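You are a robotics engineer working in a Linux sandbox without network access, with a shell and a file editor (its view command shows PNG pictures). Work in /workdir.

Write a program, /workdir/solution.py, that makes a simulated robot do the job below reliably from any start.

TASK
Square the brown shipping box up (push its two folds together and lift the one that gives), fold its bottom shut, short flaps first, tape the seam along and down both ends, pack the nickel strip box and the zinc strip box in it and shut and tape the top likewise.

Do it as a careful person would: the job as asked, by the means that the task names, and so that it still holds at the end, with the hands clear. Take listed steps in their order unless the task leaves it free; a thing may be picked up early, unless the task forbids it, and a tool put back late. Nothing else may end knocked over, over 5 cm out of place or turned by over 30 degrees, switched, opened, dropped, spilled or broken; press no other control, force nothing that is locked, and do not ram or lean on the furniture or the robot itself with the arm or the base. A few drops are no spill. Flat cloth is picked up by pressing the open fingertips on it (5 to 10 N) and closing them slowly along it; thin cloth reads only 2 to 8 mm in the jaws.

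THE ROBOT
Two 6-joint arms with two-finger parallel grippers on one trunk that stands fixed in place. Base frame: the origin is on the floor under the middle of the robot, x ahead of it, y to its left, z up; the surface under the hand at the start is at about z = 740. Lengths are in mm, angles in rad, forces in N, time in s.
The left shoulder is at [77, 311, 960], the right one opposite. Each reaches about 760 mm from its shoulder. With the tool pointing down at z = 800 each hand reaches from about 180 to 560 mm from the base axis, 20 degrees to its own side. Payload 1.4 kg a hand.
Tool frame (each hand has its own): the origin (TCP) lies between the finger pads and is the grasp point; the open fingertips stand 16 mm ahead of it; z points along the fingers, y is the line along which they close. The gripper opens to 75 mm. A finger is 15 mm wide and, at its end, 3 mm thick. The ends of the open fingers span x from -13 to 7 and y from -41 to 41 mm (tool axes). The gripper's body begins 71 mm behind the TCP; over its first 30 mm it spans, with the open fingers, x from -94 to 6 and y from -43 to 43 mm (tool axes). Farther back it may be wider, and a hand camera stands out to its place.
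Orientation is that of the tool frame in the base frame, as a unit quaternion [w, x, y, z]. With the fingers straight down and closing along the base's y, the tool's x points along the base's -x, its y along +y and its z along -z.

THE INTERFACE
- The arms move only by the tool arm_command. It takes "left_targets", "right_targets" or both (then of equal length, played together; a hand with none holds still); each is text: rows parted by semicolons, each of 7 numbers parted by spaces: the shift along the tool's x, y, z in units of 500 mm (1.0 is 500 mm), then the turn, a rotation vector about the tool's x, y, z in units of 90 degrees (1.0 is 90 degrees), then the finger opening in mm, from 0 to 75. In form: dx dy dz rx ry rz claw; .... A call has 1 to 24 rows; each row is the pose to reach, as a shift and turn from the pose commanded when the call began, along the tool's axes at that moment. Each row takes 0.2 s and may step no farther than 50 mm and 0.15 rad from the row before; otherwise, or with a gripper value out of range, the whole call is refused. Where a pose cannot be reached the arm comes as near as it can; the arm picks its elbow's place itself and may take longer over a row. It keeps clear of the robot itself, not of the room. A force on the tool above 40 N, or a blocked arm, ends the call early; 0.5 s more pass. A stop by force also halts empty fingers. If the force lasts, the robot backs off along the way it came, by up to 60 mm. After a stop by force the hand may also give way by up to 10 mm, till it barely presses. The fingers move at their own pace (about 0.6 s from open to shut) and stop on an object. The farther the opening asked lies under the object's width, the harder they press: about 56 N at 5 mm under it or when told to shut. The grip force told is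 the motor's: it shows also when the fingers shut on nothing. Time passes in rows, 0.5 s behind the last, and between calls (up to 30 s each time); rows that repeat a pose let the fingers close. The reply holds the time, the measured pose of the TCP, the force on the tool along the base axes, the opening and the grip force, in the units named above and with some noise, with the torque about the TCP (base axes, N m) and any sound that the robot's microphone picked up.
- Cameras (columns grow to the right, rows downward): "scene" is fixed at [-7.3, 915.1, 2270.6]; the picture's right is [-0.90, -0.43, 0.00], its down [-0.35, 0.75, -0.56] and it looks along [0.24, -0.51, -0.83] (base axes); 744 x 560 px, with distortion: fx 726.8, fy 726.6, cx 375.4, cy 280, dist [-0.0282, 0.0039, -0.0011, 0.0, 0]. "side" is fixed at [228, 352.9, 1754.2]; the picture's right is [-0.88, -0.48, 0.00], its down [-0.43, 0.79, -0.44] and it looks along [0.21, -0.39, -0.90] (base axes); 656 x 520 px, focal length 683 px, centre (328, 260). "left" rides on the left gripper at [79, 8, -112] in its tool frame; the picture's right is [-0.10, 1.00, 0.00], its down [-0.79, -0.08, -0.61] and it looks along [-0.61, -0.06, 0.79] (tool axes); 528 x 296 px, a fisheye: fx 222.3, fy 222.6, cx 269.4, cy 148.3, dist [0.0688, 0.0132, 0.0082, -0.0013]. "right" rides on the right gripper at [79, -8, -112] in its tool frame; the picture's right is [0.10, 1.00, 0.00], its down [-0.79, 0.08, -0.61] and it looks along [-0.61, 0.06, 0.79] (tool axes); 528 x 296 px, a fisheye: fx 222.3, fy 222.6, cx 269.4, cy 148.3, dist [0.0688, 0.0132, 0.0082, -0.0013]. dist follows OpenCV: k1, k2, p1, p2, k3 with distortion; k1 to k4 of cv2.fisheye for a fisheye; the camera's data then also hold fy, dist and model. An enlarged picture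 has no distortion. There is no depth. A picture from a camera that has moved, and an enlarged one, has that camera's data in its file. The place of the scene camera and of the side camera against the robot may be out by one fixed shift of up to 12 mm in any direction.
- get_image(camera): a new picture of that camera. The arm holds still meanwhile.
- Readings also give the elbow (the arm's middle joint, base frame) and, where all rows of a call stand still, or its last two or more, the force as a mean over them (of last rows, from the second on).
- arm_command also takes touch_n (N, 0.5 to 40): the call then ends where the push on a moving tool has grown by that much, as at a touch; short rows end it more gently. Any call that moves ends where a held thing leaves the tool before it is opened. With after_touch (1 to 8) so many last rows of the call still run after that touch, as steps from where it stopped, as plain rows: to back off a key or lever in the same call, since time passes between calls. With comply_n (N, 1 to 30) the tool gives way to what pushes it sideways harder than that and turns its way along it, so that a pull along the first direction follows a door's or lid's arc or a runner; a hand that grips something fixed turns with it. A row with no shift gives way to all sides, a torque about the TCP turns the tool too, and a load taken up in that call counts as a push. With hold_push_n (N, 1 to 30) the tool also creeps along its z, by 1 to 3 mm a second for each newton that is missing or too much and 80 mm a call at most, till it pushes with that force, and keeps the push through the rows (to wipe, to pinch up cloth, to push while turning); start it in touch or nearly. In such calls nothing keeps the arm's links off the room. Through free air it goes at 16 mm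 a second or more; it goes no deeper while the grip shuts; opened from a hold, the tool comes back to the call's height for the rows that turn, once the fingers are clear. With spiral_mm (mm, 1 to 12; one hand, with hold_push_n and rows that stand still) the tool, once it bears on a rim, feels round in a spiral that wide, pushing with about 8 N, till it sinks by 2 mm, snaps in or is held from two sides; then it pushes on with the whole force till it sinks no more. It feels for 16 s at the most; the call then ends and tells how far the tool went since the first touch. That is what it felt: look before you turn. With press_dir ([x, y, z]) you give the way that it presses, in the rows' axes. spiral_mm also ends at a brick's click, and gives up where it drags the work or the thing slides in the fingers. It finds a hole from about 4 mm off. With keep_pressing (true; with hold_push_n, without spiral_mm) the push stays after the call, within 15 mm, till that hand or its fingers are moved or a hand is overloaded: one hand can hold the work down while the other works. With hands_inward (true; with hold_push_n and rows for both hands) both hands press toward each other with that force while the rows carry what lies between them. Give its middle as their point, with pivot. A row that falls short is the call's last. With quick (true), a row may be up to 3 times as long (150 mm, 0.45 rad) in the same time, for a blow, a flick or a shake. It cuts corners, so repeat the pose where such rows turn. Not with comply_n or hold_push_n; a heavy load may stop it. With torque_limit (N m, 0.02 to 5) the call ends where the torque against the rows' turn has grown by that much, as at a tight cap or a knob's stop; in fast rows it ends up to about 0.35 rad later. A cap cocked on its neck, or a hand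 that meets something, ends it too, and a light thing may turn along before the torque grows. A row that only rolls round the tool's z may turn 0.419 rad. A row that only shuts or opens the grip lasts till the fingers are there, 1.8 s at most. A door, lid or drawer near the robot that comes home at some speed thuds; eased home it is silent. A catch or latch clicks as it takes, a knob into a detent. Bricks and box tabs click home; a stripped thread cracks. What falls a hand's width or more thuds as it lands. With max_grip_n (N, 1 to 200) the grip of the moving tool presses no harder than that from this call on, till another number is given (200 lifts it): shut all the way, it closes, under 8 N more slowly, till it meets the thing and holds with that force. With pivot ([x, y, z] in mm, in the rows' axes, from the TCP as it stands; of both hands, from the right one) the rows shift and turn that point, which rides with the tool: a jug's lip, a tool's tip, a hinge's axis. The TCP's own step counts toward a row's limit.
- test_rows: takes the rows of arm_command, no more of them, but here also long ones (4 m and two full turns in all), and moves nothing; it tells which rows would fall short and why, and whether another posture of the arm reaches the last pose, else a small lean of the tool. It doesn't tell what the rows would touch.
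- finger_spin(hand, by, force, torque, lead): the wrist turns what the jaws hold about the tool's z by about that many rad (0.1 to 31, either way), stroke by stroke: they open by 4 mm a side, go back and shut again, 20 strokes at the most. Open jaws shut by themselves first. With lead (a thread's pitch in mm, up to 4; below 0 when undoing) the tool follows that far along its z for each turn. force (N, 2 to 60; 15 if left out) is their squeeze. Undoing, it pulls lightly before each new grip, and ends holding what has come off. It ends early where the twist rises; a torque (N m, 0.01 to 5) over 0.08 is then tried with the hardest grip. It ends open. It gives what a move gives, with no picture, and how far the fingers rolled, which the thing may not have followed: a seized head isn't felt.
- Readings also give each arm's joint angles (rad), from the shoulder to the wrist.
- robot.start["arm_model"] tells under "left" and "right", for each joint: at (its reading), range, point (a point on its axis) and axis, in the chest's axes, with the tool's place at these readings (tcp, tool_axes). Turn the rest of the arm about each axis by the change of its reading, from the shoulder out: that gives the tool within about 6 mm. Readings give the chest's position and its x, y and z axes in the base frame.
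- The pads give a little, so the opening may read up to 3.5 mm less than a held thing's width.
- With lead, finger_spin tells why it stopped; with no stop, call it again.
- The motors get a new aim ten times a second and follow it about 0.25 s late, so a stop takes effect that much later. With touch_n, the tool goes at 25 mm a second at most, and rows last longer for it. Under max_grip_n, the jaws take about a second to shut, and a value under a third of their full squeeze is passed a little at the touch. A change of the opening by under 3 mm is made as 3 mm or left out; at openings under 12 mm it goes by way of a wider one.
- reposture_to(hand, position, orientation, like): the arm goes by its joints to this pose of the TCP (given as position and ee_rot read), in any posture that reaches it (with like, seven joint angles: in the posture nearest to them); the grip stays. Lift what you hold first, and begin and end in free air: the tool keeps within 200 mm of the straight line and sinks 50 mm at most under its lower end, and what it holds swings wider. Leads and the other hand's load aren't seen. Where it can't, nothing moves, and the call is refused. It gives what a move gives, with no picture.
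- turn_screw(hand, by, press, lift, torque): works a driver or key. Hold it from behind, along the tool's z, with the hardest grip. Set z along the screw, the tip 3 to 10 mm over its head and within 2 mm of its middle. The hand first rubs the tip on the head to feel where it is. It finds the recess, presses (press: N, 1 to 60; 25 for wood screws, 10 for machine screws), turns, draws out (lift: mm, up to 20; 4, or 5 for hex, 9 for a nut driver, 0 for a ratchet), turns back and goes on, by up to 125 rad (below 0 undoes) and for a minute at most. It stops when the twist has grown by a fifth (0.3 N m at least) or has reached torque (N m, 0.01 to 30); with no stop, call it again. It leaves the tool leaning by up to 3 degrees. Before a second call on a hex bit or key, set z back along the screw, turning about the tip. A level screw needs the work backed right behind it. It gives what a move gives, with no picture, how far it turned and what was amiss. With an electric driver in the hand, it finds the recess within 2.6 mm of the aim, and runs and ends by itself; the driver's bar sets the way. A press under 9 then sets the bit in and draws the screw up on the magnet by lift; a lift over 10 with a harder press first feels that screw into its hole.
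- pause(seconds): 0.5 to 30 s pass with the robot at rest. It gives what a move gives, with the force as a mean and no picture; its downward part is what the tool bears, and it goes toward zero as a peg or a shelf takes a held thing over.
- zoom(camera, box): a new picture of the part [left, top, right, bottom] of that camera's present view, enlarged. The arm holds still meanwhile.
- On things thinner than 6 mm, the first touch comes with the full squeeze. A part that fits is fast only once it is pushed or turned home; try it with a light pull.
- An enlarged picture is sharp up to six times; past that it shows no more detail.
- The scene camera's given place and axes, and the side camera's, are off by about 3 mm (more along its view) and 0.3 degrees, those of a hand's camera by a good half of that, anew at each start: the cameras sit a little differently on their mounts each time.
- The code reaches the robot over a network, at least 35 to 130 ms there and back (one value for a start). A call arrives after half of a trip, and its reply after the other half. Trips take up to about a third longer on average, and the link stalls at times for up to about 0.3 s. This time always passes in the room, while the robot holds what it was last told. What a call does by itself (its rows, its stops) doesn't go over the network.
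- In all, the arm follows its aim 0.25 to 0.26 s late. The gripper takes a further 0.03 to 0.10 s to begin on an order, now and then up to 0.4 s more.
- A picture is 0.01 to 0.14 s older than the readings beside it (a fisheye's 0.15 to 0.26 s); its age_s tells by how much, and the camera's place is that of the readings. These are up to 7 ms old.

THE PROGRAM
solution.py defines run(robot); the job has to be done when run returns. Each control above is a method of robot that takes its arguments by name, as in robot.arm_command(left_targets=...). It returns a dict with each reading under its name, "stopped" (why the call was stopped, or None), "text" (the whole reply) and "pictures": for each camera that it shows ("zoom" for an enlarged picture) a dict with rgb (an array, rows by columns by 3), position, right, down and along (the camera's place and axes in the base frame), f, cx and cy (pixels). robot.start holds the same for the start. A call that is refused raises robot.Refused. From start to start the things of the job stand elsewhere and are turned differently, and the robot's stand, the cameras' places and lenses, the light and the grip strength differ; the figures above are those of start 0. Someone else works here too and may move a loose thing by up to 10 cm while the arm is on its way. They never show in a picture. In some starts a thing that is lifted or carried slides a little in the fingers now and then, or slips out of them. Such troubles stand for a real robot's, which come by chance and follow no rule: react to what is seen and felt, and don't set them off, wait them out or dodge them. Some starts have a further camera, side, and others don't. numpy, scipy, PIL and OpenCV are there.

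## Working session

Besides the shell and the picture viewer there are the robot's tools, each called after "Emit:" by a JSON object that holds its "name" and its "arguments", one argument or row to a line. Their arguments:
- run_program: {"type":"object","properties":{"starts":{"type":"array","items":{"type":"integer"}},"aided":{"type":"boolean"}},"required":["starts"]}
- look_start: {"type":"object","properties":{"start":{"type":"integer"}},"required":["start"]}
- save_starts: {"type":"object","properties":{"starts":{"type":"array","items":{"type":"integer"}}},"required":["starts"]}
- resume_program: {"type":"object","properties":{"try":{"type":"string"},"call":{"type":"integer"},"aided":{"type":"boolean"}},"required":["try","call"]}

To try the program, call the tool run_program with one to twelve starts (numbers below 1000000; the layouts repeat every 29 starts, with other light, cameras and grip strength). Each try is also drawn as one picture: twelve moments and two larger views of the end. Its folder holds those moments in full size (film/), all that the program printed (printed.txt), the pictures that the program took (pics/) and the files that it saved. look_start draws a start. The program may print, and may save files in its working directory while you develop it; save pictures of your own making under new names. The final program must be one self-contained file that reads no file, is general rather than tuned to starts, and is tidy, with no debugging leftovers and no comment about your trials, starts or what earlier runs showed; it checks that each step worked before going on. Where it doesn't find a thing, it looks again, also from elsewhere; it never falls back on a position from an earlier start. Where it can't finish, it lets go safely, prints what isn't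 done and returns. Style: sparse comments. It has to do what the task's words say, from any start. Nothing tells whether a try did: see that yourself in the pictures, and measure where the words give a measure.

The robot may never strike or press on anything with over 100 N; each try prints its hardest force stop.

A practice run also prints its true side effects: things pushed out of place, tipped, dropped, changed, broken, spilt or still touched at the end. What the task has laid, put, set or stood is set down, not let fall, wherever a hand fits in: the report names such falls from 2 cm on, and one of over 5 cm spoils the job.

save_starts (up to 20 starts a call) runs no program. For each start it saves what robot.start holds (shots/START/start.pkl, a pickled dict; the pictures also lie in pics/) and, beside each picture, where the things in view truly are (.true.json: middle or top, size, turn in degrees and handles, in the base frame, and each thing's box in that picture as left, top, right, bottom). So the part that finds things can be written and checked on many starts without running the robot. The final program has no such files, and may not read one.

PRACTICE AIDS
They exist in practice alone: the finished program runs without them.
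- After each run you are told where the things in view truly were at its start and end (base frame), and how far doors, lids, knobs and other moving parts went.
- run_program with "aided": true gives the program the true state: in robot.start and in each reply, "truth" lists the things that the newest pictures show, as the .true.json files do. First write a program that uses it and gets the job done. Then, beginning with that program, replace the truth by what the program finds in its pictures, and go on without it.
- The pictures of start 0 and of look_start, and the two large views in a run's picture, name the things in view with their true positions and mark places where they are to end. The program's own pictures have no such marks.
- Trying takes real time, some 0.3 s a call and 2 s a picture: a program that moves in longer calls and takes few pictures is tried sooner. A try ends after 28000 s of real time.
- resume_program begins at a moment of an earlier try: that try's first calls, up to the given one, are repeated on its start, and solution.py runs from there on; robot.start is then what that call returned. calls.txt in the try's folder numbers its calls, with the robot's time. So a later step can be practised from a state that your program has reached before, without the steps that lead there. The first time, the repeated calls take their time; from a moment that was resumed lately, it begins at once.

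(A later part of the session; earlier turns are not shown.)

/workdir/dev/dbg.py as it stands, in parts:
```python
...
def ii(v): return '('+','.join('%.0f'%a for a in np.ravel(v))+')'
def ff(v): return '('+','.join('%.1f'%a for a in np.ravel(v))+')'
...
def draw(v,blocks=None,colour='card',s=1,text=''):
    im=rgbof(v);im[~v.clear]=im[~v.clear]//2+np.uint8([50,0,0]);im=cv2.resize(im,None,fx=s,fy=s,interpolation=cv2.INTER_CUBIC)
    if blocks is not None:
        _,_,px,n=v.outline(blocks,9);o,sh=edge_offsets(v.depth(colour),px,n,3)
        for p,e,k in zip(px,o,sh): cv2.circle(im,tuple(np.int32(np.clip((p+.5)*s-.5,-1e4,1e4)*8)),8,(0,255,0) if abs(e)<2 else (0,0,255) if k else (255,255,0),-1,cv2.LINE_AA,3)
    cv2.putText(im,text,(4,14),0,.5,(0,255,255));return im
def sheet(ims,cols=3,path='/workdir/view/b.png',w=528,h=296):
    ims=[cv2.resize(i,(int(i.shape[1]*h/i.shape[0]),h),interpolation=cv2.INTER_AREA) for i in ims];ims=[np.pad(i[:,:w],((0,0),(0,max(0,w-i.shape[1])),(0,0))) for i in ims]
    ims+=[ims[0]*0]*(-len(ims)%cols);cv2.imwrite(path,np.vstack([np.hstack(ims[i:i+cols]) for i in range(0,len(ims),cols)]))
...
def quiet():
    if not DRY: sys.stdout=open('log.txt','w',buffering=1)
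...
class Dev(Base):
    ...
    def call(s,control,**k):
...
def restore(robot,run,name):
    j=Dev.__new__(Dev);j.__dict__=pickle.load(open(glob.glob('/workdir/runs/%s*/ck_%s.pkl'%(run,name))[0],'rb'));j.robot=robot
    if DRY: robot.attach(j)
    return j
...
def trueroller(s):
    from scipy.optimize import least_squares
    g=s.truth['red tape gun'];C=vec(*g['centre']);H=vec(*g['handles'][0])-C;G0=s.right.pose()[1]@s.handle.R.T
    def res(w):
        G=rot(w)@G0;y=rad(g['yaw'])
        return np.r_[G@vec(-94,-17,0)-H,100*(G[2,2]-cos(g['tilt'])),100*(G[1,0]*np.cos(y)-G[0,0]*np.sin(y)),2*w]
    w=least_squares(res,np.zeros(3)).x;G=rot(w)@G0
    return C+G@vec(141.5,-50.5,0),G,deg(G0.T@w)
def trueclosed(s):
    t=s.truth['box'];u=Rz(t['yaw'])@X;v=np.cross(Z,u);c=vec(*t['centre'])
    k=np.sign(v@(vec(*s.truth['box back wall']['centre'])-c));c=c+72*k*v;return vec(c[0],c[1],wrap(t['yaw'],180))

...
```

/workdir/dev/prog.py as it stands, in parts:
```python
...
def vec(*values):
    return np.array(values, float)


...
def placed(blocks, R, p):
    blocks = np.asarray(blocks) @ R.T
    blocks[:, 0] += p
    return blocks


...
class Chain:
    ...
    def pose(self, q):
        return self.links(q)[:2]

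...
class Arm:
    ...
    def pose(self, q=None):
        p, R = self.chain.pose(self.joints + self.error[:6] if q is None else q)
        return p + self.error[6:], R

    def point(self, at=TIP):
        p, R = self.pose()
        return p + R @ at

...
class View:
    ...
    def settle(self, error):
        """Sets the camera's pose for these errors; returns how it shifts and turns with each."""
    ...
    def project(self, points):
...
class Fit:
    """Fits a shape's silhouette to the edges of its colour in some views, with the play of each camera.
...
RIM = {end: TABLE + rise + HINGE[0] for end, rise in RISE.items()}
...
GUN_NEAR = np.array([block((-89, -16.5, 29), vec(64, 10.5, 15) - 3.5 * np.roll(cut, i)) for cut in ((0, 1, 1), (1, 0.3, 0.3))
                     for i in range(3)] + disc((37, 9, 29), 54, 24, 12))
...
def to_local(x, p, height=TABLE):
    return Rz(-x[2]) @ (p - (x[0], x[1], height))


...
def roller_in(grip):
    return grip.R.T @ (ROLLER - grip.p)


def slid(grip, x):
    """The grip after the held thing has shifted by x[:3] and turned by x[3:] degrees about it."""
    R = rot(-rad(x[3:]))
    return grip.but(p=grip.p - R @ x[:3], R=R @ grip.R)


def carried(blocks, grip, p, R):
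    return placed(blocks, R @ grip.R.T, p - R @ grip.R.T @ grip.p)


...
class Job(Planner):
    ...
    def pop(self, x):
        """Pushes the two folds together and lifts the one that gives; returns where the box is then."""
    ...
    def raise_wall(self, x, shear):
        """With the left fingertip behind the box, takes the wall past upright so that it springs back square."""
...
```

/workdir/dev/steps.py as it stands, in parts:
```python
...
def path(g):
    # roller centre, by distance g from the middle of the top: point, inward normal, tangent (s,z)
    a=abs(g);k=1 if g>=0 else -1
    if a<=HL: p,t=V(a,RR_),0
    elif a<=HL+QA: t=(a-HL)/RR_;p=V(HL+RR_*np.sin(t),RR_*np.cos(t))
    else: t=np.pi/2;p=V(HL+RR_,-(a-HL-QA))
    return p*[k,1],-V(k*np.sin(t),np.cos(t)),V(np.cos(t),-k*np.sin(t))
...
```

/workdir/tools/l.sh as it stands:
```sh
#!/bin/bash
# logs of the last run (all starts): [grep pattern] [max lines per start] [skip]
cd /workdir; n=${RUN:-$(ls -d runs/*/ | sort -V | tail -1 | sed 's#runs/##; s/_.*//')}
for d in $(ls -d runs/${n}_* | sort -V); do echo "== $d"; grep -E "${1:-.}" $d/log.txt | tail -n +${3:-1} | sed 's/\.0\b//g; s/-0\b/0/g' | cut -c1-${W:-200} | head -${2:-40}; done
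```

```bash
cd /workdir; W=150 tools/l.sh 'TROUBLE|\*\*|retry|whole|land|slack' 22; for d in runs/092*; do echo $d $(grep CHECKPOINT $d/log.txt | cut -d' ' -f2- | tr '\n' ','); done
```

```text
== runs/092_start30
{'flat': '(387,87,3)', 'bottom flaps': '(331,-33,93)', 'top flaps': '(365,-80,90)', 'bottom': '(393,-136,4,30,42)', 'top': '(399,-43,20,19,36)', 'land
TROUBLE square the box was not found as it should be T front(380,211,770) yaw -85 tilt 16 shear 17 B 1/1/0/0 T 0/0/1/0
== runs/092_start34
{'flat': '(392,-72,-9)', 'bottom flaps': '(342,-83,81)', 'top flaps': '(365,-40,90)', 'bottom': '(406,-172,-5,30,42)', 'top': '(407,-62,14,16,39)', 'l
223 land -168.1 (111.4,1.3,-47.6) -3.3 true(116,-9,-50) err(-4,11,3) raw(-4,11,3) box(2,2,1) seen 0.8 (0.1,1.3,1.1,0.9) 
247 land -88 (87.6,-2.5,12.5) -1.99 true(78,-9,13) err(3,7,0) raw(3,7,0) box(2,1,1) seen 0.9 (1.1,1.4,1.3,0.3) rip
  ! slack -2 right (271,-147,874) (8,-89,161,49,42,104)
  ! slack -1 right (271,-147,874) (8,-89,161,49,42,103)
321 land 140.7 (-102.3,-3.7,-10.1) -2.16 true(-116,-7,-20) err(8,4,-1) raw(8,4,-1) box(1,-2,1) seen 0.9 (0.5,2.2,0.7,0.2) ipriprip
343 ** snap 
344 whole True
370 **  stopped in row 2 (left hand): the arm was blocked; the commanded pose is now the measured one
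TROUBLE over a move was stopped: stopped in row 2 (left hand): the arm was blocked; the commanded pose is now the measured one T front(411,-92,856) ya
== runs/092_start41
{'flat': '(398,65,4)', 'bottom flaps': '(326,-25,94)', 'top flaps': '(365,-120,90)', 'bottom': '(422,-163,-2,32,43)', 'top': '(435,-96,11,26,38)', 'la
TROUBLE square the fold did not rise T front(401,58,742) yaw -87 tilt 0 shear 2 B 0/0/0/0 T 0/0/0/0
== runs/092_start48
{'flat': '(373,15,0)', 'bottom flaps': '(337,-58,90)', 'top flaps': '(365,80,90)', 'bottom': '(384,-145,0,27,40)', 'top': '(383,64,23,14,35)', 'landin
55 ** reach left row 2 (row 2: the arm would meet the robot's body; short by 6 mm and 0 rad) [('(5,12,162,7,71,92)', 129, 13), ('(5,12,162,7,71,92)', 
56 retry the left hand does not hold what it should
64 ** reach left row 3 (row 3: the arm would meet the robot's body; short by 13 mm and 0 rad) [('(5,12,162,7,71,93)', 130, 14), ('(5,12,162,7,71,93)',
65 retry the left hand does not hold what it should
73 ** reach left row 3 (row 3: the arm would meet the robot's body; short by 10 mm and 0 rad) [('(5,12,162,7,71,93)', 131, 14), ('(5,12,162,7,71,93)',
74 retry the left hand does not hold what it should
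89 ** reach left row 2 (row 2: the arm would meet the robot's body; short by 5 mm and 0 rad) [('(5,12,162,7,71,92)', 128, 13), ('(5,12,162,7,71,92)', 
90 retry the left hand does not hold what it should
98 ** reach left row 3 (row 3: the arm would meet the robot's body; short by 10 mm and 0 rad) [('(5,12,162,7,71,93)', 130, 14), ('(5,12,162,7,71,93)',
99 retry the left hand does not hold what it should
107 ** reach left row 3 (row 3: the arm would meet the robot's body; short by 12 mm and 0 rad) [('(5,12,162,7,71,93)', 131, 15), ('(5,12,162,7,71,93)'
108 retry the left hand does not hold what it should
123 ** reach left row 3 (row 3: the arm would meet the robot's body; short by 14 mm and 0.017 rad) [('(5,12,162,7,71,92)', 128, 14), ('(5,12,162,7,71,
124 retry the left hand does not hold what it should
132 ** reach left row 3 (row 3: the arm would meet the robot's body; short by 14 mm and 0 rad) [('(5,12,162,7,71,93)', 130, 14), ('(5,12,162,7,71,93)'
133 retry the left hand does not hold what it should
141 ** reach left row 2 (row 2: the arm would meet the robot's body; short by 8 mm and 0 rad) [('(5,12,162,7,71,93)', 130, 14), ('(5,12,162,7,71,93)',
TROUBLE flat the left hand does not hold what it should T front(372,-94,742) yaw -93 tilt 0 shear 2 B 0/0/0/0 T 0/0/0/0
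== runs/092_start51
{'flat': '(408,-40,-11)', 'bottom flaps': '(390,-131,79)', 'top flaps': '(392,-101,88)', 'bottom': '(412,-187,-5,32,42)', 'top': '(453,-159,1,19,37)',
212 land -168.1 (105.7,2.1,-49.9) -3.8 true(114,-11,-52) err(-8,13,2) raw(-6,4,8) box(0,2,1) seen 0.8 (6.1,1.2,1.6,0.5) 
237 land -88 (83.4,0.2,8.9) -2.42 true(76,-8,14) err(-6,8,-5) raw(-4,-1,1) box(1,3,1) seen 0.8 (6.2,2.2,1.9,0.1) rip
310 land 140.7 (-99.7,-7.4,-14.2) -1.77 true(-118,-4,-17) err(5,-4,-9) raw(3,-12,-3) box(0,-1,1) seen 0.9 (4.5,1.8,1.7,0.3) ipriprip
331 ** snap 
332 whole True
  ! slack -18 left (413,-119,953) (46,39,63,60,89,116)
  ! slack -18 left (413,-119,953) (46,39,63,60,89,116)
  ! slack -18 left (413,-119,953) (46,39,63,60,89,116)
  ! slack -19 left (413,-119,798) (47,66,45,69,90,116)
  ! slack -19 left (413,-119,798) (47,66,45,69,90,116)
  ! slack -19 left (413,-119,773) (47,67,48,65,90,116)
  ! slack -19 left (413,-119,773) (47,67,48,65,90,116)
  ! slack -19 left (413,-119,773) (47,67,48,65,90,116)
  ! slack -18 left (413,-119,833) (46,45,82,36,89,116)
  ! slack -1 left (407,-34,992) (47,52,26,88,90,-29)
492 ** reach right row 1 (row 1: the arm can't take that pose from this posture; short by 0 mm and 0.07 rad) [('(29,40,81,47,98,28)', 205, 154), ('(29
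573 land -163.1 (109.4,0.9,-38.5) 0.65 true(115,66,-34) err(-5,-67,-5) raw(-5,-67,-5) box(-4,0,1) seen 0.7 (2.2,-9.1,9.8,0.8) snap
598 land -88 (86.4,-3,9.3) -2.83 true(86,29,15) err(-8,-32,-6) raw(-4,-74,2) box(-3,0,0) seen 0.8 (1.5,-9,11.2,0.6) 
675 land 140.7 (-106.9,-2.7,-16.2) 1.65 true(-116,12,-22) err(1,-15,-5) raw(-3,-76,5) box(-3,-1,0) seen 0.7 (0.5,-17,14.7,0.5) rip
687 ** snap, rip 
688 ** snap 
== runs/092_start55
{'flat': '(399,-25,-3)', 'bottom flaps': '(310,-59,87)', 'top flaps': '(365,80,90)', 'bottom': '(413,-174,-3,32,43)', 'top': '(434,-107,9,20,38)', 'la
225 land -168.5 (112.3,2,-48.6) -3.1 true(115,-3,-53) err(-2,5,4) raw(-2,5,4) box(3,1,-1) seen 0.8 (6.3,-2.7,0.3,0.1) 
246 land -88 (84.2,-1.9,11.9) -5.1 true(77,-3,14) err(-1,1,-2) raw(-1,1,-2) box(2,1,0) seen 0.9 (2.6,-2.1,0.1,0.6) rip
315 land 140.7 (-104.4,-1.8,-12.8) -3.6 true(-116,-1,-18) err(3,0,-1) raw(3,0,-1) box(1,-1,-1) seen 0.9 (2.7,-1.8,0.2,0.7) ipriprip
334 ** snap 
335 whole True
576 land -163.9 (111.3,0.4,-44.9) -2.05 true(115,-2,-49) err(-4,1,4) raw(-4,1,4) box(1,-1,-1) seen 1 (4.1,-4.5,0.4,0.2) snaprip
581 ** snap, rip 
600 land -88 (84.6,-3.3,12.3) -4.4 true(80,-2,14) err(-3,-1,-2) raw(-3,-1,-2) box(0,0,-1) seen 0.9 (2.7,-3.8,0,0.2) rip
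674 land 140.7 (-102,-4.1,-14.8) -3.2 true(-115,0,-19) err(6,-5,-1) raw(6,-5,-1) box(0,0,-1) seen 0.6 (0.1,-6,2.7,0.8) ipriprip
679 ** snap, rip 
686 ** snap 
687 whole True
runs/092_start30 survey 42,flat 112,fail 146,
runs/092_start34 survey 42,flat 111,square 138,stand 149,short bottom 167,long bottom 202,gun bottom 212,tape bottom 345,lay bottom 353,fail 370,
runs/092_start41 survey 42,flat 97,fail 110,
runs/092_start48 survey 42,fail 142,
runs/092_start51 survey 42,flat 96,square 123,stand 134,short bottom 152,long bottom 192,gun bottom 202,tape bottom 333,lay bottom 340,over 386,nickel 415,zinc 443,short top 477,long top 553,gun top 563,tape top 689,lay top 696,home 699,park 701,
runs/092_start55 survey 42,flat 97,square 124,stand 135,short bottom 153,long bottom 188,gun bottom 214,tape bottom 336,lay bottom 343,over 390,nickel 417,zinc 445,short top 479,long top 555,gun top 565,tape top 688,lay top 695,home 714,park 716,
```

```bash
cd /workdir && for s in 30 41; do sed -n '/CHECKPOINT flat/,$p' runs/092_start$s/log.txt | cut -c1-170 | head -8; done; grep -h ' pop ' runs/092*/log.txt; ls runs/092_start30/film; python3 - <<'E'
import cv2,glob,numpy as np
ims=[]
for f in sorted(glob.glob('/workdir/runs/092_start30/pics/*.png')):
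    n=int(f.split('/')[-1].split('_')[0])
    if 108<n<135: print(f.split('/')[-1],end=' ')
E
```

```text
CHECKPOINT flat 112
117 confirm (-2.5,1.4,0.1) 0.88 [[64 76] [62 67] [43 49]]
125 pop 2.24 112.4 -223.2 (-5.4,105.7,1.1) (1.8,-211.7,36.9)
139 box (395.8,77.7,5.2,104.0) 0.47 164 (1.5,1.5,1.0)
139 box (395.5,81.3,5.4,103.8) 0.45 157 (1.9,1.1,0.5)
146 box (395.0,86.2,5.9,120.0) 0.52 169 (1.2,1.6,0.7)
146 box (389.7,199.7,3.0,86.5) 0.35 126 (0.8,1.3,0.3)
     T front(380,211,770) yaw -85.0 tilt 16 shear 17 B 1/1/0/0 T -0/0/1/-0
CHECKPOINT flat 97
102 confirm (-2.7,-0.7,0.1) 0.97 [[73 74] [64 70] [122 122]]
110 pop 0.61 113.4 -217.9 (-18.6,55.6,25.9) (-12.6,-163.6,61.4)
TROUBLE square the fold did not rise T front(401,58,742) yaw -87.0 tilt 0 shear 2 B 0/0/0/0 T 0/0/0/0
CHECKPOINT fail 110
125 pop 2.24 112.4 -223.2 (-5.4,105.7,1.1) (1.8,-211.7,36.9)
124 pop 4.0 112.2 -221.2 (-6.9,106.3,1.3) (-1.6,-215.2,34.2)
110 pop 0.61 113.4 -217.9 (-18.6,55.6,25.9) (-12.6,-163.6,61.4)
109 pop 2.74 109.7 -223.7 (-9.2,103.7,3.0) (1.9,-219.1,33.5)
110 pop 1.43 111.4 -221.4 (-10.8,105.6,0.4) (1.5,-215.1,34.6)
00_0s.png
01_20s.png
02_41s.png
03_70s.png
04_105s.png
05_126s.png
06_143s.png
07_174s.png
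08_194s.png
09_223s.png
10_264s.png
11_287s.png
112_left.png 114_right.png 118_scene.png 120_left.png 121_scene.png 123_left.png 
```

View /workdir/runs/092_start30/film.png

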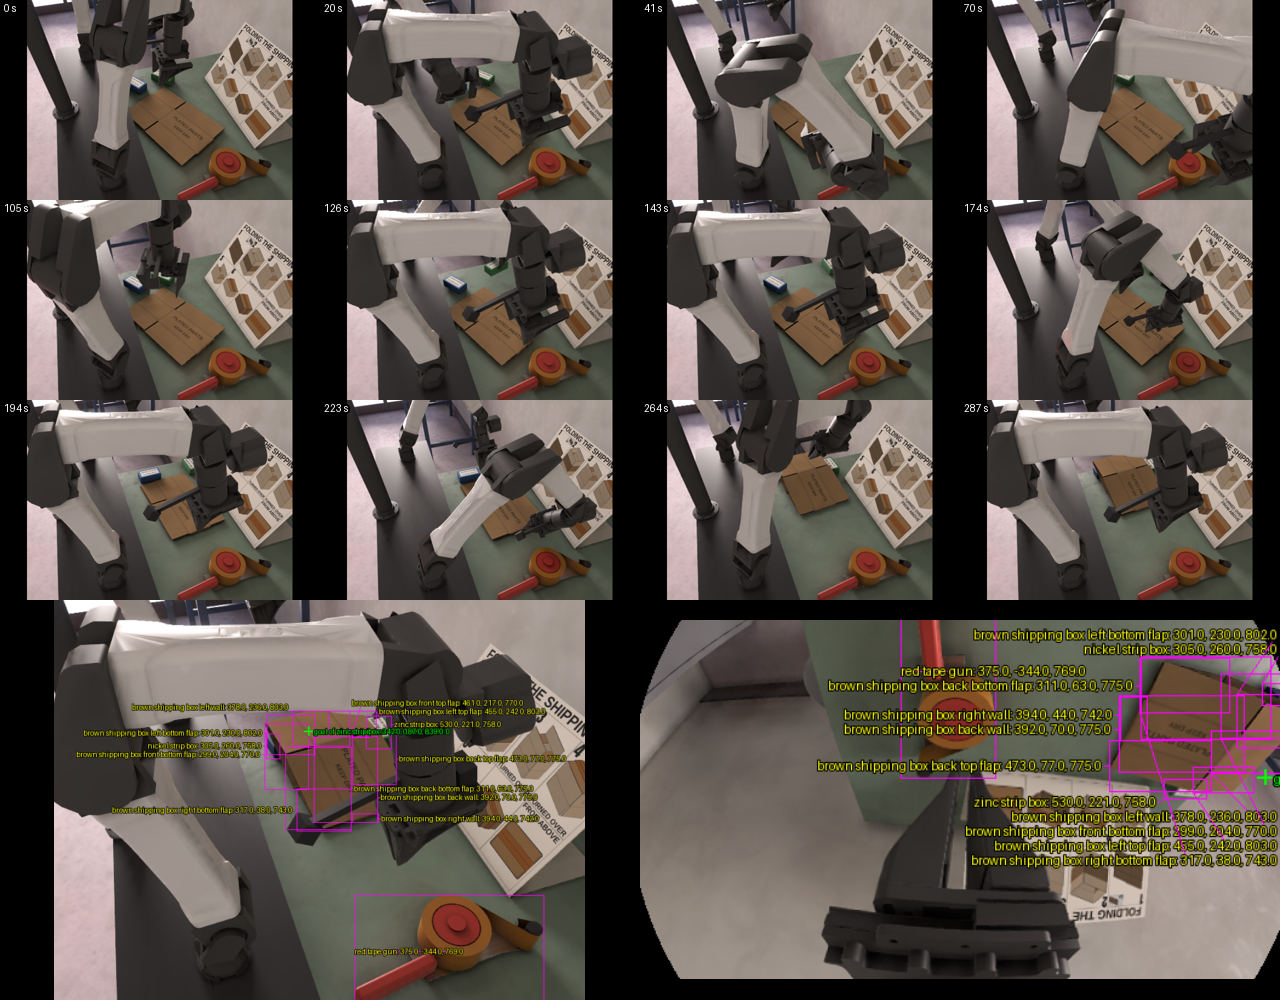

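```bash
cd /workdir && grep -A1 ' box ' runs/092_start41/log.txt | tail -2; cat > solution.py <<'E'
import sys;sys.path.insert(0,"/workdir/dev")
from dbg import *
def run(robot):
    quiet();s=30 if abs(robot.start['t']-RT)<15 else 41;j=restore(robot,'092_start%d'%s,'flat');x=j.places['box'].copy();print(ff(x),robot.start['t'])
    mv=Dev.move
    def move(s,paths,**k):
        for a,p in paths.items():
            if isinstance(p,list) and len(p)>8 and len(paths)==1 and s.on:
                for i in range(0,len(p),3): move(s,{a:p[i:i+3]},**{**k,'hold':0})
                return
        mv(s,paths,**k)
        if s.on:
            s.call('get_image',camera='scene');b=s.truth['box']
            print(*['%s%s>%s'%(a.name[0],ii(to_local(x,a.goal.p)[1:]),ii(to_local(x,a.point(a.goal.at)))) for a in s.both],ii(to_local(x,vec(*b['centre']))),b.get('tilt'),s.truth['box left wall']['now'])
    Dev.move=move;j.on=False;cb=j.confirm_box
    def c(*a): cb(*a);j.on=True
    j.confirm_box=c
    try: y=j.pop(x);j.raise_wall(y,20)
    except Trouble as e: print(e)
RT=0
E
grep -E '^(112|97) ' runs/092_start30/calls.txt runs/092_start41/calls.txt
```

```text
81 box (402.5,58.9,2.1,2.0) 1.00 431 (1.3,1.7,0.7)
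     T front(401,60,742) yaw -88.0 tilt 0 shear 2 B 0/0/0/0 T 0/0/0/0
runs/092_start30/calls.txt:97 194.2 s get_image
runs/092_start30/calls.txt:112 216.8 s arm_command
runs/092_start41/calls.txt:97 196.3 s arm_command
```

```bash
cd /workdir && sed -i 's/^RT=0/RT=216.8/; s/<15 else/<8 else/' solution.py
```

```text
(no output)
```

Emit:
{"name": "resume_program", "arguments": {
  "try": "092_start30",
  "call": 112,
  "aided": true
}}

```text
start 30: the program ran to its end; ended at 265 s after 48 calls; force stops 0; side effects: none; picture: runs/093_start30/film.png
truly, at the start (base frame, mm): brown shipping box middle [293.0, -8.0, 742.0], turned -67.0 degrees; nickel strip box middle [236.0, 174.0, 758.0], turned -59.0 degrees; brown shipping box inside top [257.0, -24.0, 813.0], turned -67.0 degrees; zinc strip box middle [372.0, 180.0, 758.0], turned -52.0 degrees; brown shipping box left wall middle [282.0, 19.0, 748.0], turned to 2.0 degrees (shut 90.0, open 0.0); brown shipping box left bottom flap middle [210.0, -11.0, 748.0], turned to 0.0 degrees (shut 90.0, open 0.0); brown shipping box front bottom flap middle [219.0, -40.0, 742.0], turned to 0.0 degrees (shut 90.0, open 0.0); brown shipping box back wall middle [349.0, -137.0, 751.0], turned to 178.0 degrees (shut 90.0, open 0.0); brown shipping box back bottom flap middle [274.0, -169.0, 751.0], turned to 0.0 degrees (shut 90.0, open 0.0); brown shipping box left top flap middle [353.0, 50.0, 748.0], turned to 0.0 degrees (shut 90.0, open 0.0); brown shipping box front top flap middle [368.0, 24.0, 742.0], turned to 0.0 degrees (shut 90.0, open 0.0); brown shipping box right wall middle [361.0, -165.0, 744.0], turned to 2.0 degrees (shut 90.0, open 0.0); brown shipping box right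 bottom flap middle [289.0, -195.0, 744.0], turned to -0.0 degrees (shut 90.0, open 0.0); brown shipping box back top flap middle [423.0, -105.0, 751.0], turned to 0.0 degrees (shut 90.0, open 0.0); brown shipping box right top flap middle [432.0, -134.0, 744.0], turned to -0.0 degrees (shut 90.0, open 0.0); red tape gun middle [375.0, -344.0, 769.0], turned 6.0 degrees
truly, at the end (base frame, mm): brown shipping box middle [388.0, 93.0, 742.0], turned -80.0 degrees; nickel strip box middle [308.0, 245.0, 758.0], turned 12.0 degrees; brown shipping box inside top [349.0, 87.0, 813.0], turned -80.0 degrees; zinc strip box middle [530.0, 221.0, 758.0], turned 91.0 degrees; brown shipping box right wall middle [405.0, -6.0, 814.0], turned to 90.8 degrees (shut 90.0, open 0.0); brown shipping box back wall middle [387.0, 95.0, 885.0], turned to 89.2 degrees (shut 90.0, open 0.0); brown shipping box right bottom flap middle [329.0, -19.0, 814.0], turned to 0.1 degrees (shut 90.0, open 0.0); brown shipping box back bottom flap middle [307.0, 81.0, 885.0], turned to 0.0 degrees (shut 90.0, open 0.0); brown shipping box right top flap middle [481.0, 7.0, 814.0], turned to 0.0 degrees (shut 90.0, open 0.0); brown shipping box back top flap middle [467.0, 109.0, 885.0], turned to 0.0 degrees (shut 90.0, open 0.0); brown shipping box left wall middle [370.0, 195.0, 814.0], turned to 90.8 degrees (shut 90.0, open 0.0); brown shipping box left top flap middle [446.0, 208.0, 814.0], turned to 0.0 degrees (shut 90.0, open 0.0); brown shipping box left bottom flap middle [294.0, 181.0, 814.0], turned to 1.3 degrees (shut 90.0, open 0.0); brown shipping box front bottom flap middle [308.0, 79.0, 742.0], turned to 0.1 degrees (shut 90.0, open 0.0); brown shipping box front top flap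 middle [468.0, 107.0, 743.0], turned to 1.3 degrees (shut 90.0, open 0.0); box leaflet middle [654.0, -86.0, 873.0], turned -92.0 degrees
truly, parts that move: brown shipping box left wall turns from 90 (shut) to 0 (open) degrees: 2 at the start, 2 to 135 on the way, 90.8 at the end; brown shipping box left bottom flap turns from 90 (shut) to 0 (open) degrees: 0 at the start, 0 to 1.3 on the way, 1.3 at the end; brown shipping box front bottom flap turns from 90 (shut) to 0 (open) degrees: 0 at the start, 0 to 0.1 on the way, 0.1 at the end; brown shipping box back wall turns from 90 (shut) to 0 (open) degrees: 178 at the start, 45 to 178 on the way, 89.2 at the end; brown shipping box back bottom flap turns from 90 (shut) to 0 (open) degrees: 0 at the start, 0 to 0 on the way, 0 at the end; brown shipping box left top flap turns from 90 (shut) to 0 (open) degrees: 0 at the start, 0 to 0 on the way, 0 at the end; brown shipping box front top flap turns from 90 (shut) to 0 (open) degrees: 0 at the start, 0 to 1.7 on the way, 1.3 at the end; brown shipping box right wall turns from 90 (shut) to 0 (open) degrees: 2 at the start, 2 to 135 on the way, 90.8 at the end
```

Emit:
{"name": "resume_program", "arguments": {
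  "try": "092_start41",
  "call": 97,
  "aided": true
}}

```text
start 41: the program ran to its end; ended at 246 s after 48 calls; force stops 0; side effects: none; picture: runs/094_start41/film.png
truly, at the start (base frame, mm): brown shipping box middle [350.0, -5.0, 742.0], turned -90.0 degrees; nickel strip box middle [296.0, 288.0, 758.0], turned -137.0 degrees; brown shipping box inside top [310.0, -5.0, 813.0], turned -90.0 degrees; zinc strip box middle [416.0, 156.0, 758.0], turned -145.0 degrees; brown shipping box front bottom flap middle [269.0, -5.0, 742.0], turned to 0.0 degrees (shut 90.0, open 0.0); brown shipping box left bottom flap middle [273.0, 25.0, 748.0], turned to 0.0 degrees (shut 90.0, open 0.0); brown shipping box left wall middle [350.0, 25.0, 748.0], turned to 2.0 degrees (shut 90.0, open 0.0); brown shipping box back bottom flap middle [269.0, -145.0, 751.0], turned to 0.0 degrees (shut 90.0, open 0.0); brown shipping box back wall middle [350.0, -145.0, 751.0], turned to 178.0 degrees (shut 90.0, open 0.0); brown shipping box right bottom flap middle [273.0, -175.0, 744.0], turned to -0.0 degrees (shut 90.0, open 0.0); brown shipping box right wall middle [350.0, -175.0, 744.0], turned to 2.0 degrees (shut 90.0, open 0.0); brown shipping box left top flap middle [427.0, 25.0, 748.0], turned to 0.0 degrees (shut 90.0, open 0.0); brown shipping box front top flap middle [431.0, -5.0, 742.0], turned to 0.0 degrees (shut 90.0, open 0.0); brown shipping box back top flap middle [431.0, -145.0, 751.0], turned to 0.0 degrees (shut 90.0, open 0.0); brown shipping box right top flap middle [428.0, -175.0, 744.0], turned to -0.0 degrees (shut 90.0, open 0.0); red tape gun middle [389.0, -388.0, 769.0], turned 5.0 degrees
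truly, at the end (base frame, mm): brown shipping box middle [399.0, 73.0, 742.0], turned -91.0 degrees; nickel strip box middle [296.0, 288.0, 758.0], turned -137.0 degrees; brown shipping box inside top [359.0, 73.0, 813.0], turned -91.0 degrees; zinc strip box middle [533.0, 251.0, 758.0], turned -90.0 degrees; brown shipping box back wall middle [399.0, 74.0, 885.0], turned to 89.3 degrees (shut 90.0, open 0.0); brown shipping box right wall middle [397.0, -28.0, 814.0], turned to 90.7 degrees (shut 90.0, open 0.0); brown shipping box right top flap middle [474.0, -30.0, 814.0], turned to 0.0 degrees (shut 90.0, open 0.0); brown shipping box back top flap middle [480.0, 73.0, 886.0], turned to -1.2 degrees (shut 90.0, open 0.0); brown shipping box right bottom flap middle [320.0, -27.0, 814.0], turned to 0.0 degrees (shut 90.0, open 0.0); brown shipping box back bottom flap middle [318.0, 76.0, 885.0], turned to 0.0 degrees (shut 90.0, open 0.0); brown shipping box left wall middle [401.0, 175.0, 814.0], turned to 90.7 degrees (shut 90.0, open 0.0); brown shipping box left bottom flap middle [324.0, 177.0, 814.0], turned to 0.0 degrees (shut 90.0, open 0.0); brown shipping box left top flap middle [479.0, 173.0, 814.0], turned to 1.3 degrees (shut 90.0, open 0.0); brown shipping box front top flap middle [480.0, 71.0, 742.0], turned to 0.1 degrees (shut 90.0, open 0.0); brown shipping box front bottom flap middle [318.0, 74.0, 742.0], turned to 0.8 degrees (shut 90.0, open 0.0); box leaflet middle [714.0, -35.0, 873.0], turned -90.0 degrees
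truly, parts that move: brown shipping box front bottom flap turns from 90 (shut) to 0 (open) degrees: 0 at the start, 0 to 0.8 on the way, 0.8 at the end; brown shipping box left bottom flap turns from 90 (shut) to 0 (open) degrees: 0 at the start, 0 to 0 on the way, 0 at the end; brown shipping box left wall turns from 90 (shut) to 0 (open) degrees: 2 at the start, 2 to 135 on the way, 90.7 at the end; brown shipping box back bottom flap turns from 90 (shut) to 0 (open) degrees: 0 at the start, 0 to 0 on the way, 0 at the end; brown shipping box back wall turns from 90 (shut) to 0 (open) degrees: 178 at the start, 45 to 178 on the way, 89.3 at the end; brown shipping box right bottom flap turns from 90 (shut) to 0 (open) degrees: -0 at the start, -0 to 0.1 on the way, 0 at the end; brown shipping box right wall turns from 90 (shut) to 0 (open) degrees: 2 at the start, 2 to 135 on the way, 90.7 at the end; brown shipping box left top flap turns from 90 (shut) to 0 (open) degrees: 0 at the start, 0 to 6.8 on the way, 1.3 at the end
```

```bash
cd /workdir && RUN=093 tools/l.sh . 22; RUN=094 tools/l.sh . 14
```

```text
== runs/093_start30
(385,79.9,5,2) 216.8
117 confirm (-2,1.6,0.1) 0.87 [[63 75] [59 65] [43 49]]
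l(111,3)>(-4,113,1) r(-251,3)>(-10,-251,2) (-4,4,2) 0 2
l(111,3)>(-3,113,0) r(-216,6)>(-5,-222,4) (-3,13,2) 0 2
l(111,3)>(-4,113,0) r(-228,16)>(-2,-228,12) (-3,13,2) 0 2
l(111,3)>(-4,113,0) r(-228,16)>(-1,-229,12) (-3,16,2) 0 2
l(111,3)>(-5,113,-1) r(-224,5)>(1,-225,7) (-3,16,2) 0 2
l(111,3)>(-5,112,0) r(-222,5)>(1,-218,8) (-3,16,2) 0 2
l(111,3)>(-5,112,0) r(-222,33)>(2,-218,33) (-2,16,8) 4 2
l(111,3)>(-5,109,1) r(-222,33)>(2,-213,35) (-2,16,2) 0 11.5
133 pop 2.26 112.6 -221.8 (-5.4,109.3,0.9) (2.4,-213.4,34.9)
l(111,3)>(-5,112,0) r(-214,48)>(2,-216,46) (-2,16,5) 2 11
l(111,3)>(-5,112,0) r(-196,72)>(3,-215,63) (-2,16,13) 6 7.9
l(111,3)>(-5,112,0) r(-172,92)>(5,-209,74) (-1,16,11) 5 15.1
l(111,3)>(-4,113,-2) r(-140,106)>(6,-177,104) (-1,17,2) 0 45.3
l(111,3)>(-4,114,-2) r(-110,117)>(4,-116,141) (-1,17,3) 1 77.5
l(111,3)>(-4,114,-2) r(-90,119)>(3,-84,146) (0,17,3) 1 90.3
l(241,133)>(3,245,132) r(-90,119)>(3,-83,147) (-1,17,2) 0 89.7
l(241,133)>(2,245,132) r(-87,137)>(3,-86,147) (-1,17,2) 0 88.8
l(241,133)>(2,245,132) r(-52,132)>(2,-48,144) (-1,16,2) 0 104.3
l(241,133)>(2,245,133) r(-21,116)>(0,-15,130) (1,10,4) 1 122.9
l(241,133)>(2,245,133) r(7,95)>(1,5,114) (0,4,4) 1 135
== runs/094_start41
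(402.5,58.9,2.1,2) 196.3
102 confirm (-2.6,0.8,0.1) 0.98 [[73 74] [64 69] [122 122]]
l(111,3)>(-9,113,-2) r(-251,3)>(-5,-252,0) (-1,1,2) 0 2
l(111,3)>(-9,113,-2) r(-216,4)>(-3,-217,2) (0,17,2) 0 2
l(111,3)>(-10,113,-2) r(-223,16)>(-5,-224,11) (-1,14,3) 1 2
l(111,3)>(-10,113,-2) r(-223,16)>(-5,-225,12) (-1,17,2) 0 2
l(111,3)>(-10,114,-2) r(-219,5)>(2,-222,5) (-1,17,2) 0 2
l(111,3)>(-10,112,-1) r(-217,5)>(2,-216,7) (-2,17,2) 0 2
l(111,3)>(-10,112,-1) r(-217,33)>(-1,-215,32) (-2,18,8) 4 2
l(111,3)>(-10,110,0) r(-217,33)>(0,-210,36) (-2,17,2) 0 13
118 pop 0.36 113.4 -217.5 (-10,109.9,0.1) (0.1,-209.9,36.4)
l(111,3)>(-9,112,-1) r(-209,48)>(2,-212,49) (-1,17,6) 2 13.3
l(111,3)>(-9,112,-1) r(-192,72)>(5,-211,64) (-1,18,13) 6 9.3
l(111,3)>(-9,112,-1) r(-167,92)>(2,-195,78) (-1,17,2) 0 32
```

```bash
cd /workdir && sed -n '/CHECKPOINT lay bottom/,$p' runs/092_start34/log.txt | cut -c1-170; grep -hE 'pinch|swing' runs/092_start5[15]/log.txt | cut -c1-120; sed -n '/CHECKPOINT over/,/CHECKPOINT zinc/p' runs/092_start51/log.txt | grep -vE 'slack|confirm' | cut -c1-170;  sed -n '/CHECKPOINT long top/,$p' runs/092_start51/log.txt | grep -vE '^[0-9]+    ' | cut -c1-170 | head -24
```

```text
CHECKPOINT lay bottom 353
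360 box (403.6,-164.4,-4.3) 0.74 301 (1.3,1.0,0.5)
     T front(409,-92,856) yaw 176.0 tilt 90 shear 89 B 90/90/90/90 T 0/0/2/-1
365 confirm (-0.2,-0.6,0.2) 0.83 [[59 61] [52 59] [36 58]]
369 pinch 70.2 (403.6,-164.3,-4.3)
370 **  stopped in row 2 (left hand): the arm was blocked; the commanded pose is now the measured one
TROUBLE over a move was stopped: stopped in row 2 (left hand): the arm was blocked; the commanded pose is now the measured one T front(411,-92,856) yaw 175.0 tilt 89 shea
CHECKPOINT fail 370
356 pinch 69.9 (407.8,-179.9,-3.7)
364 swing (407.8,-179.9,-3.7,935.0) 0.97 (1.7,-0.1,7.3)
371 swing (348.0,-93.4,0.0,935.0) 1.93 (2.8,-0.2,3.2)
376 swing (348.0,-93.4,0.0,870.1) 1.19 (1.6,-0.2,-0.5)
379 swing (380.0,-93.4,0.0,851.4) 1.29 (2.6,-0.2,0.9)
381 swing (398.5,-93.4,0.0,835.9) 0.66 (-0.0,-0.2,1.0)
383 swing (410.6,-93.4,0.0,822.1) 0.83 (-0.9,-0.2,4.7)
359 pinch 68.2 (416.7,-168.7,0.3)
367 swing (416.7,-168.7,0.3,935.0) 0.98 (1.7,0.0,5.7)
375 swing (333.0,-87.2,0.0,935.0) 3.5 (2.1,0.0,3.2)
380 swing (333.0,-87.2,0.0,870.1) 2.35 (-1.4,0.0,-0.7)
383 swing (365.0,-87.2,0.0,851.4) 2.88 (-1.0,0.0,0.3)
385 swing (383.5,-87.2,0.0,835.9) 2.30 (1.9,0.0,0.8)
387 swing (395.6,-87.2,0.0,822.1) 1.87 (1.5,0.0,-0.1)
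CHECKPOINT over 386
393 box (381.4,-88.2,-2.1,91.1,-1.7,-0.3,-0.9,1.2) 0.91 312 (1.5,1.4,1.0)
     T front(381,-15,787) yaw -2.0 tilt 90 shear 89 B 90/90/90/90 T 0/-0/1/-0
396 nickel (353.1,158.5,89.7) 0.95 70
398 nickel (355.4,159.2,89.4) 1.00 74
401 pack (-37.2,-37.2,136.7,159.6) (-0.0,-1.0,0.0)
412 down (2.5,-20.9,87.1) (2.1,-4.5,0.0)
CHECKPOINT nickel 415
422 box (391.1,-94.6,-3.2,91.1,-2.8,-0.3,-0.6,0.5) 0.92 308 (0.5,1.0,0.6)
     T front(391,-22,787) yaw -3.0 tilt 90 shear 89 B 90/90/90/90 T 0/-0/1/-2
425 zinc (537.8,187.0,0.3) 0.60 91
427 zinc (534.4,186.0,0.6) 1.00 75
430 pack (26.1,-22.0,139.5,117.1) (0.1,1.0,0.0)
440 down (-0.3,2.3,11.3) (0.9,-0.2,0.0)
CHECKPOINT zinc 443
CHECKPOINT long top 553
556 gun (565.8,-455.5,353.7) 0.97 142
559 gun (569.1,-455.1,353.4) 0.98 115
560 at gun (-1.6,-1.0,1.9)
562 seated [1.00 (1.3,0.3,-1.4,-0.1,0.8,0.6)]
CHECKPOINT gun top 563
573 land -163.1 (109.4,-0.9,-38.5) 0.65 true(115,66,-34) err(-5,-67,-5) raw(-5,-67,-5) box(-4,-0,1) seen 0.7 (2.2,-9.1,9.8,-0.8) snap
581 -161/-1 -165/-1 -165/-1 -166/-1 -165/-1 -164/0 P0/3.0 true(115,68,-37) err(-8,-67,-4) raw(-8,-67,-4) box(-3,0,1) seen 0.8 (0.3,-10.2,12.4,0.6)
589 -164/1 -162/1 -158/5 -152/7 -146/7 -142/6 P0/2.4 true(114,73,-5) err(-7,-66,-11) raw(-7,-66,-11) box(-3,0,0) seen 0.8 (0.2,-10.7,12.6,0.4)
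598 land -88 (86.4,-3.0,9.3) -2.83 true(86,29,15) err(-8,-32,-6) raw(-4,-74,2) box(-3,-0,0) seen 0.8 (1.5,-9.0,11.2,-0.6) 
607 -87/-4 -83/-3 -82/-2 -82/-2 -82/-2 -80/-1 P0/2.0 true(77,30,15) err(-10,-30,-5) raw(-7,-73,2) box(-3,-0,1) seen 0.8 (0.7,-9.3,11.7,-0.3)
615 -76/0 -65/4 -62/3 -60/3 -60/3 -59/3 P0/1.9 true(59,33,15) err(-11,-31,-7) raw(-7,-73,0) box(-3,-0,1) seen 0.8 (0.5,-10.0,12.3,-0.3)
623 -56/2 -52/1 -42/2 -34/1 -31/0 -30/-0 P0/0.6 true(28,32,15) err(-7,-32,-7) raw(-3,-74,0) box(-3,-0,0) seen 0.8 (0.4,-10.9,12.4,-0.4)
631 -29/-0 -28/-1 -24/-0 -19/0 -16/-0 -13/18 P0/0.4 true(7,11,13) err(-8,-12,-7) raw(-8,-74,2) box(-3,-0,0) seen 0.9 (-0.4,-15.2,15.2,-0.4)
639 -7/-1 1/-2 6/-3 8/-4 10/-4 13/-4 P0/-0.0 true(-16,7,14) err(-9,-10,-8) raw(-12,-71,2) box(-3,-0,0) seen 0.8 (0.2,-15.5,14.8,-0.4)
647 17/-3 20/-4 22/-3 24/-3 27/-3 31/-3 P0/0.8 true(-34,9,13) err(-7,-12,-7) raw(-12,-73,3) box(-3,-0,0) seen 0.8 (0.5,-16.2,14.7,-0.5)
655 33/-3 35/-2 37/-2 39/-1 41/-1 43/-1 P0/1.9 true(-46,11,13) err(-8,-11,-9) raw(-13,-73,1) box(-3,-0,0) seen 0.8 (0.5,-16.6,14.8,-0.6)
663 46/0 49/1 52/2 57/2 62/2 68/1 P0/1.0 true(-74,13,13) err(-8,-12,-10) raw(-11,-74,-1) box(-3,-0,0) seen 0.8 (0.1,-16.3,15.0,-0.4)
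675 land 140.7 (-106.9,-2.7,-16.2) 1.65 true(-116,12,-22) err(1,-15,-5) raw(-3,-76,5) box(-3,-1,0) seen 0.7 (0.5,-17.0,14.7,-0.5) rip
683 139/-3 142/-2 148/-0 154/1 157/2 159/3 P2/0.6 true(-116,19,-45) err(1,-14,-4) raw(-3,-76,5) box(-3,-1,0) seen 0.7 (-3.2,-13.9,15.4,-2.2)
686 cut 40 (-115.4,-2.7,-44.3) 
687 ** snap, rip 
687 cut 44 (-117.2,-0.2,-44.8) snap, rip
688 ** snap 
```

```bash
cd /workdir && cat > tools/gw.py <<'E'
import sys;sys.path.insert(0,'/workdir/dev')
from dbg import *
def load(f):
    d,pics=pickle.load(open(f,'rb'));j=Dev.__new__(Dev);j.__dict__=d
    j.pics={k:{**p,'rgb':cv2.imdecode(p['rgb'],1)} for k,p in pics.items()};return j
def views(j):
    h=View(j.eyes[j.right],j.pics['right'],[j.right]);h.play,h.mount=0*h.play,h.eye.mount;h.settle(h.eye.error)
    s=View(j.eyes['scene'],j.pics['scene'],j.both);s.play=0*s.play;return h,s
def height(j): return RIM[j.box_shape.keywords['end']]
def err(j,slide,drift=np.zeros(3)):
    P=trueroller(j)[0];t=to_local(trueclosed(j),P,height(j))
    return to_local(j.places['box'],j.right.point(roller_in(slid(j.grasp,slide)))+drift,height(j))-t
if __name__=='__main__':
  ims=[]
  for run in sys.argv[1:]:
    print(run);prev=None
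    for f in sorted(glob.glob('/workdir/runs/%s/w_*.pkl'%run))[::2]:
        j=load(f);h,s=views(j);arm=j.right
        if prev is None or prev[0]!=height(j): prev=height(j),j.seated
        shape=lambda x:carried(GUN_NEAR,slid(j.grasp,x),*arm.pose())
        def fit(vs,c,start,*reaches,sp=(4,2,4,.5,3,1.2)): return Fit(shape,c,sp,vs,'gun',reaches=(*reaches,4,3,2),spacing=2,start=start)
        a=fit([h],j.slide*(0,0,1,0,1,0),j.slide,6)
        s.play=np.r_[[0]*9,5,5,5,0,0,0]
        b=fit([h,s],j.slide*(0,0,1,0,1,0),j.slide,8,6)
        s.play=0*s.play
        c=Fit(lambda d:placed(b.blocks,np.eye(3),np.r_[d,0]),(0,0),(5,5),[s],'gun',reaches=(6,4,3,2),spacing=3)
        print(f[-8:-4],'raw',ii(err(j,np.zeros(6))),'a',ii(err(j,a.x)),ff(a.x[[0,2,4]]),'%.2f'%a.score,'b',ii(err(j,b.x)),ff(b.x[[0,2,4]]),'c',ii(err(j,b.x,np.r_[c.x,0])),'%d/%d'%c.counts[0],'box',ii(trueclosed(j)-j.places['box']))
        if int(f[-8:-4])%5==0: 
            im=draw(s,c.blocks,'gun',2);p=(s.project(b.blocks[-1:,0])[0]*2).astype(int);ims.append(im[max(0,p[1]-148):p[1]+148,max(0,p[0]-200):p[0]+200])
  sheet(ims[:12],4,w=400)
E
python3 tools/gw.py 092_start34 092_start51 092_start55 | sed 's/-0\b/0/g; s/\.0\b//g'
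```

```text
092_start34
0215 raw (2,9,3) a (-2,9,4) (-1.6,2.5,0.7) 0.30 b (-2,9,4) (-1.5,2.4,0.7) c (-2,9,4) 0/0 box (1,1,1)
0230 raw (-5,10,3) a (-7,13,2) (0.6,1.6,1.3) 0.88 b (-7,13,2) (0.6,1.6,1.3) c (-7,13,2) 0/0 box (2,1,1)
0242 raw (1,6,1) a (-2,9,0) (0.6,1.5,1.2) 0.89 b (-2,9,0) (0.5,1.5,1.2) c (-2,9,0) 0/0 box (2,1,1)
0263 raw (0,5,-2) a (-1,7,-3) (0.6,1.5,0.9) 0.90 b (-1,6,-3) (0.6,1.5,0.9) c (-1,6,-3) 0/0 box (1,-1,1)
0279 raw (1,4,-3) a (-1,4,-5) (0.6,2,0.6) 0.84 b (-1,4,-5) (0.6,1.9,0.6) c (-1,4,-5) 0/0 box (1,0,1)
0295 raw (3,3,-6) a (1,5,-8) (1.1,0.9,0.7) 0.87 b (1,5,-8) (1.1,0.9,0.7) c (1,5,-8) 0/0 box (1,-1,1)
0311 raw (2,2,-9) a (1,2,-11) (0.1,1.9,0.7) 0.86 b (1,3,-11) (0.2,2,0.7) c (1,3,-11) 0/0 box (1,-1,1)
0328 raw (10,2,-1) a (6,2,-4) (0.4,1.9,0.7) 0.93 b (6,2,-4) (0.5,1.9,0.7) c (6,2,-4) 0/0 box (2,-2,2)
092_start51
0204 raw (1,3,6) a (3,-2,6) (0.8,1.7,-1) 0.45 b (3,-2,6) (0.8,1.7,0.9) c (3,-2,6) 0/0 box (-1,2,2)
0219 raw (-8,1,7) a (-6,7,0) (5.9,1.5,2.1) 0.77 b (-6,6,0) (6,1.6,2.1) c (-6,6,0) 0/0 box (0,2,1)
0232 raw (0,-1,5) a (1,3,-1) (5.8,2.3,1.8) 0.88 b (1,3,-1) (5.8,2.3,1.8) c (1,3,-1) 0/0 box (1,3,1)
0253 raw (-1,-4,2) a (-1,0,-5) (5.7,1.8,1.8) 0.87 b (-1,0,-5) (5.7,1.8,1.8) c (-1,0,-5) 0/0 box (0,2,1)
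0269 raw (-3,-8,0) a (-2,-5,-7) (5.3,2.3,1.7) 0.81 b (-2,-5,-7) (5.5,2.2,1.6) c (-2,-5,-7) 0/0 box (0,0,2)
0285 raw (-2,-6,-3) a (-1,-2,-9) (4.9,2.2,1.8) 0.83 b (-1,-2,-9) (4.9,2.2,1.7) c (-1,-2,-9) 0/0 box (1,0,1)
0301 raw (-2,-8,-4) a (-1,-3,-9) (4.6,1.5,1.8) 0.82 b (-1,-3,-9) (4.6,1.5,1.8) c (-1,-3,-9) 0/0 box (0,-1,1)
0317 raw (1,-12,-3) a (0,-5,-11) (4.6,1.2,2.4) 0.81 b (0,-5,-11) (4.6,1.2,2.4) c (0,-5,-11) 0/0 box (-1,-1,1)
0565 raw (4,-71,4) a (7,-68,3) (1.4,-1.1,0.6) 0.35 b (7,-68,3) (1.3,-1.1,0.6) c (7,-68,3) 0/0 box (-3,0,0)
0580 raw (-9,-68,-3) a (-11,-38,0) (-2.8,-6.2,6.9) 0.64 b (-11,-34,0) (-3.3,-6.4,8.1) c (-11,-34,0) 0/0 box (-3,0,1)
0593 raw (2,-72,-5) a (-3,-18,-4) (0.9,-11,12.8) 0.79 b (-3,-16,-4) (0.8,-11.6,13.2) c (-3,-16,-4) 0/0 box (-3,0,0)
0614 raw (-5,-73,1) a (-6,-9,-5) (0.4,-13.7,15.1) 0.77 b (-7,-7,-5) (0.6,-14.6,15.4) c (-3,-3,-5) 3/14 box (-3,0,1)
0630 raw (-5,-75,0) a (-4,-8,-7) (0,-15.8,15.2) 0.89 b (-4,-8,-7) (0,-15.8,15.2) c (-4,-8,-7) 0/0 box (-3,0,0)
0646 raw (-13,-72,1) a (-4,-7,-10) (1.1,-17.2,14.6) 0.80 b (-4,-7,-10) (1.1,-17.4,14.6) c (-3,-5,-10) 2/7 box (-3,0,0)
0662 raw (-11,-73,-1) a (-5,-7,-10) (0.5,-16.9,15) 0.82 b (-5,-7,-10) (0.5,-16.9,15) c (-6,-8,-10) 7/7 box (-3,0,0)
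0682 raw (-3,-76,5) a (0,-9,-7) (0.5,-15.7,15.5) 0.73 b (0,-9,-7) (0.5,-15.8,15.4) c (-6,2,-7) 28/42 box (-3,-1,0)
092_start55
0217 raw (2,3,2) a (5,7,-3) (5.7,-2.9,0.4) 0.34 b (5,6,-3) (5.8,-2.9,0.4) c (5,6,-3) 0/0 box (3,1,-1)
0232 raw (-6,4,3) a (-6,4,0) (2.8,-1.5,0.5) 0.93 b (-6,4,0) (2.8,-1.5,0.5) c (-6,4,0) 0/0 box (2,1,-1)
0254 raw (-1,-1,-1) a (-4,0,-5) (2.8,-2,0.3) 0.88 b (-4,0,-5) (2.8,-2,0.3) c (-4,0,-5) 0/0 box (2,0,0)
0270 raw (0,0,-1) a (-3,2,-6) (2.5,-2.2,0.1) 0.88 b (-3,2,-6) (2.5,-2.2,0.1) c (-3,2,-6) 0/0 box (2,0,1)
0286 raw (0,-1,-2) a (-2,1,-8) (3.7,-2.9,0.4) 0.80 b (-2,1,-8) (3.8,-2.9,0.4) c (-2,1,-8) 0/0 box (0,1,1)
0302 raw (-2,0,-7) a (-2,3,-13) (4.3,-2.9,0.1) 0.77 b (-2,3,-13) (4.7,-3,0) c (-2,3,-13) 0/0 box (2,0,0)
0322 raw (4,-2,0) a (14,8,-9) (13.8,-4.8,1.4) 0.86 b (15,8,-9) (14.1,-4.9,1.5) c (15,8,-9) 0/0 box (0,-1,0)
0568 raw (19,0,21) a (20,5,19) (1.6,-3.9,0.3) 0.40 b (20,5,19) (1.7,-3.8,0.3) c (20,5,19) 0/0 box (1,-1,-1)
0583 raw (-5,0,5) a (-1,7,0) (4.7,-4.4,0.7) 1.00 b (-1,7,0) (4.8,-4.4,0.7) c (-1,7,0) 0/0 box (0,0,-1)
0595 raw (1,-3,4) a (2,3,0) (3.8,-4.3,0.4) 0.91 b (2,3,0) (3.8,-4.3,0.4) c (2,3,0) 0/0 box (0,0,-1)
0616 raw (0,-4,-1) a (2,3,-6) (4.9,-5.2,0.3) 0.96 b (2,3,-6) (4.9,-5.3,0.4) c (2,3,-6) 0/0 box (0,0,-1)
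0632 raw (0,-3,-3) a (3,1,-7) (5.2,-4.5,0) 0.80 b (3,1,-7) (5.1,-4.5,0) c (3,1,-7) 0/0 box (0,0,-1)
0648 raw (0,-2,-4) a (4,2,-9) (6.6,-4,0.1) 0.88 b (3,2,-9) (6.2,-4,0) c (3,2,-9) 0/0 box (1,0,0)
0664 raw (-3,-1,-6) a (1,22,-3) (0.3,-8.8,4.2) 0.49 b (1,22,-3) (0.3,-8.8,4.2) c (1,22,-3) 0/0 box (1,0,0)
0681 raw (8,-5,0) a (9,17,0) (0.6,-8.3,4) 0.64 b (8,18,1) (0.2,-8.5,4.2) c (8,18,1) 0/0 box (0,0,0)
```

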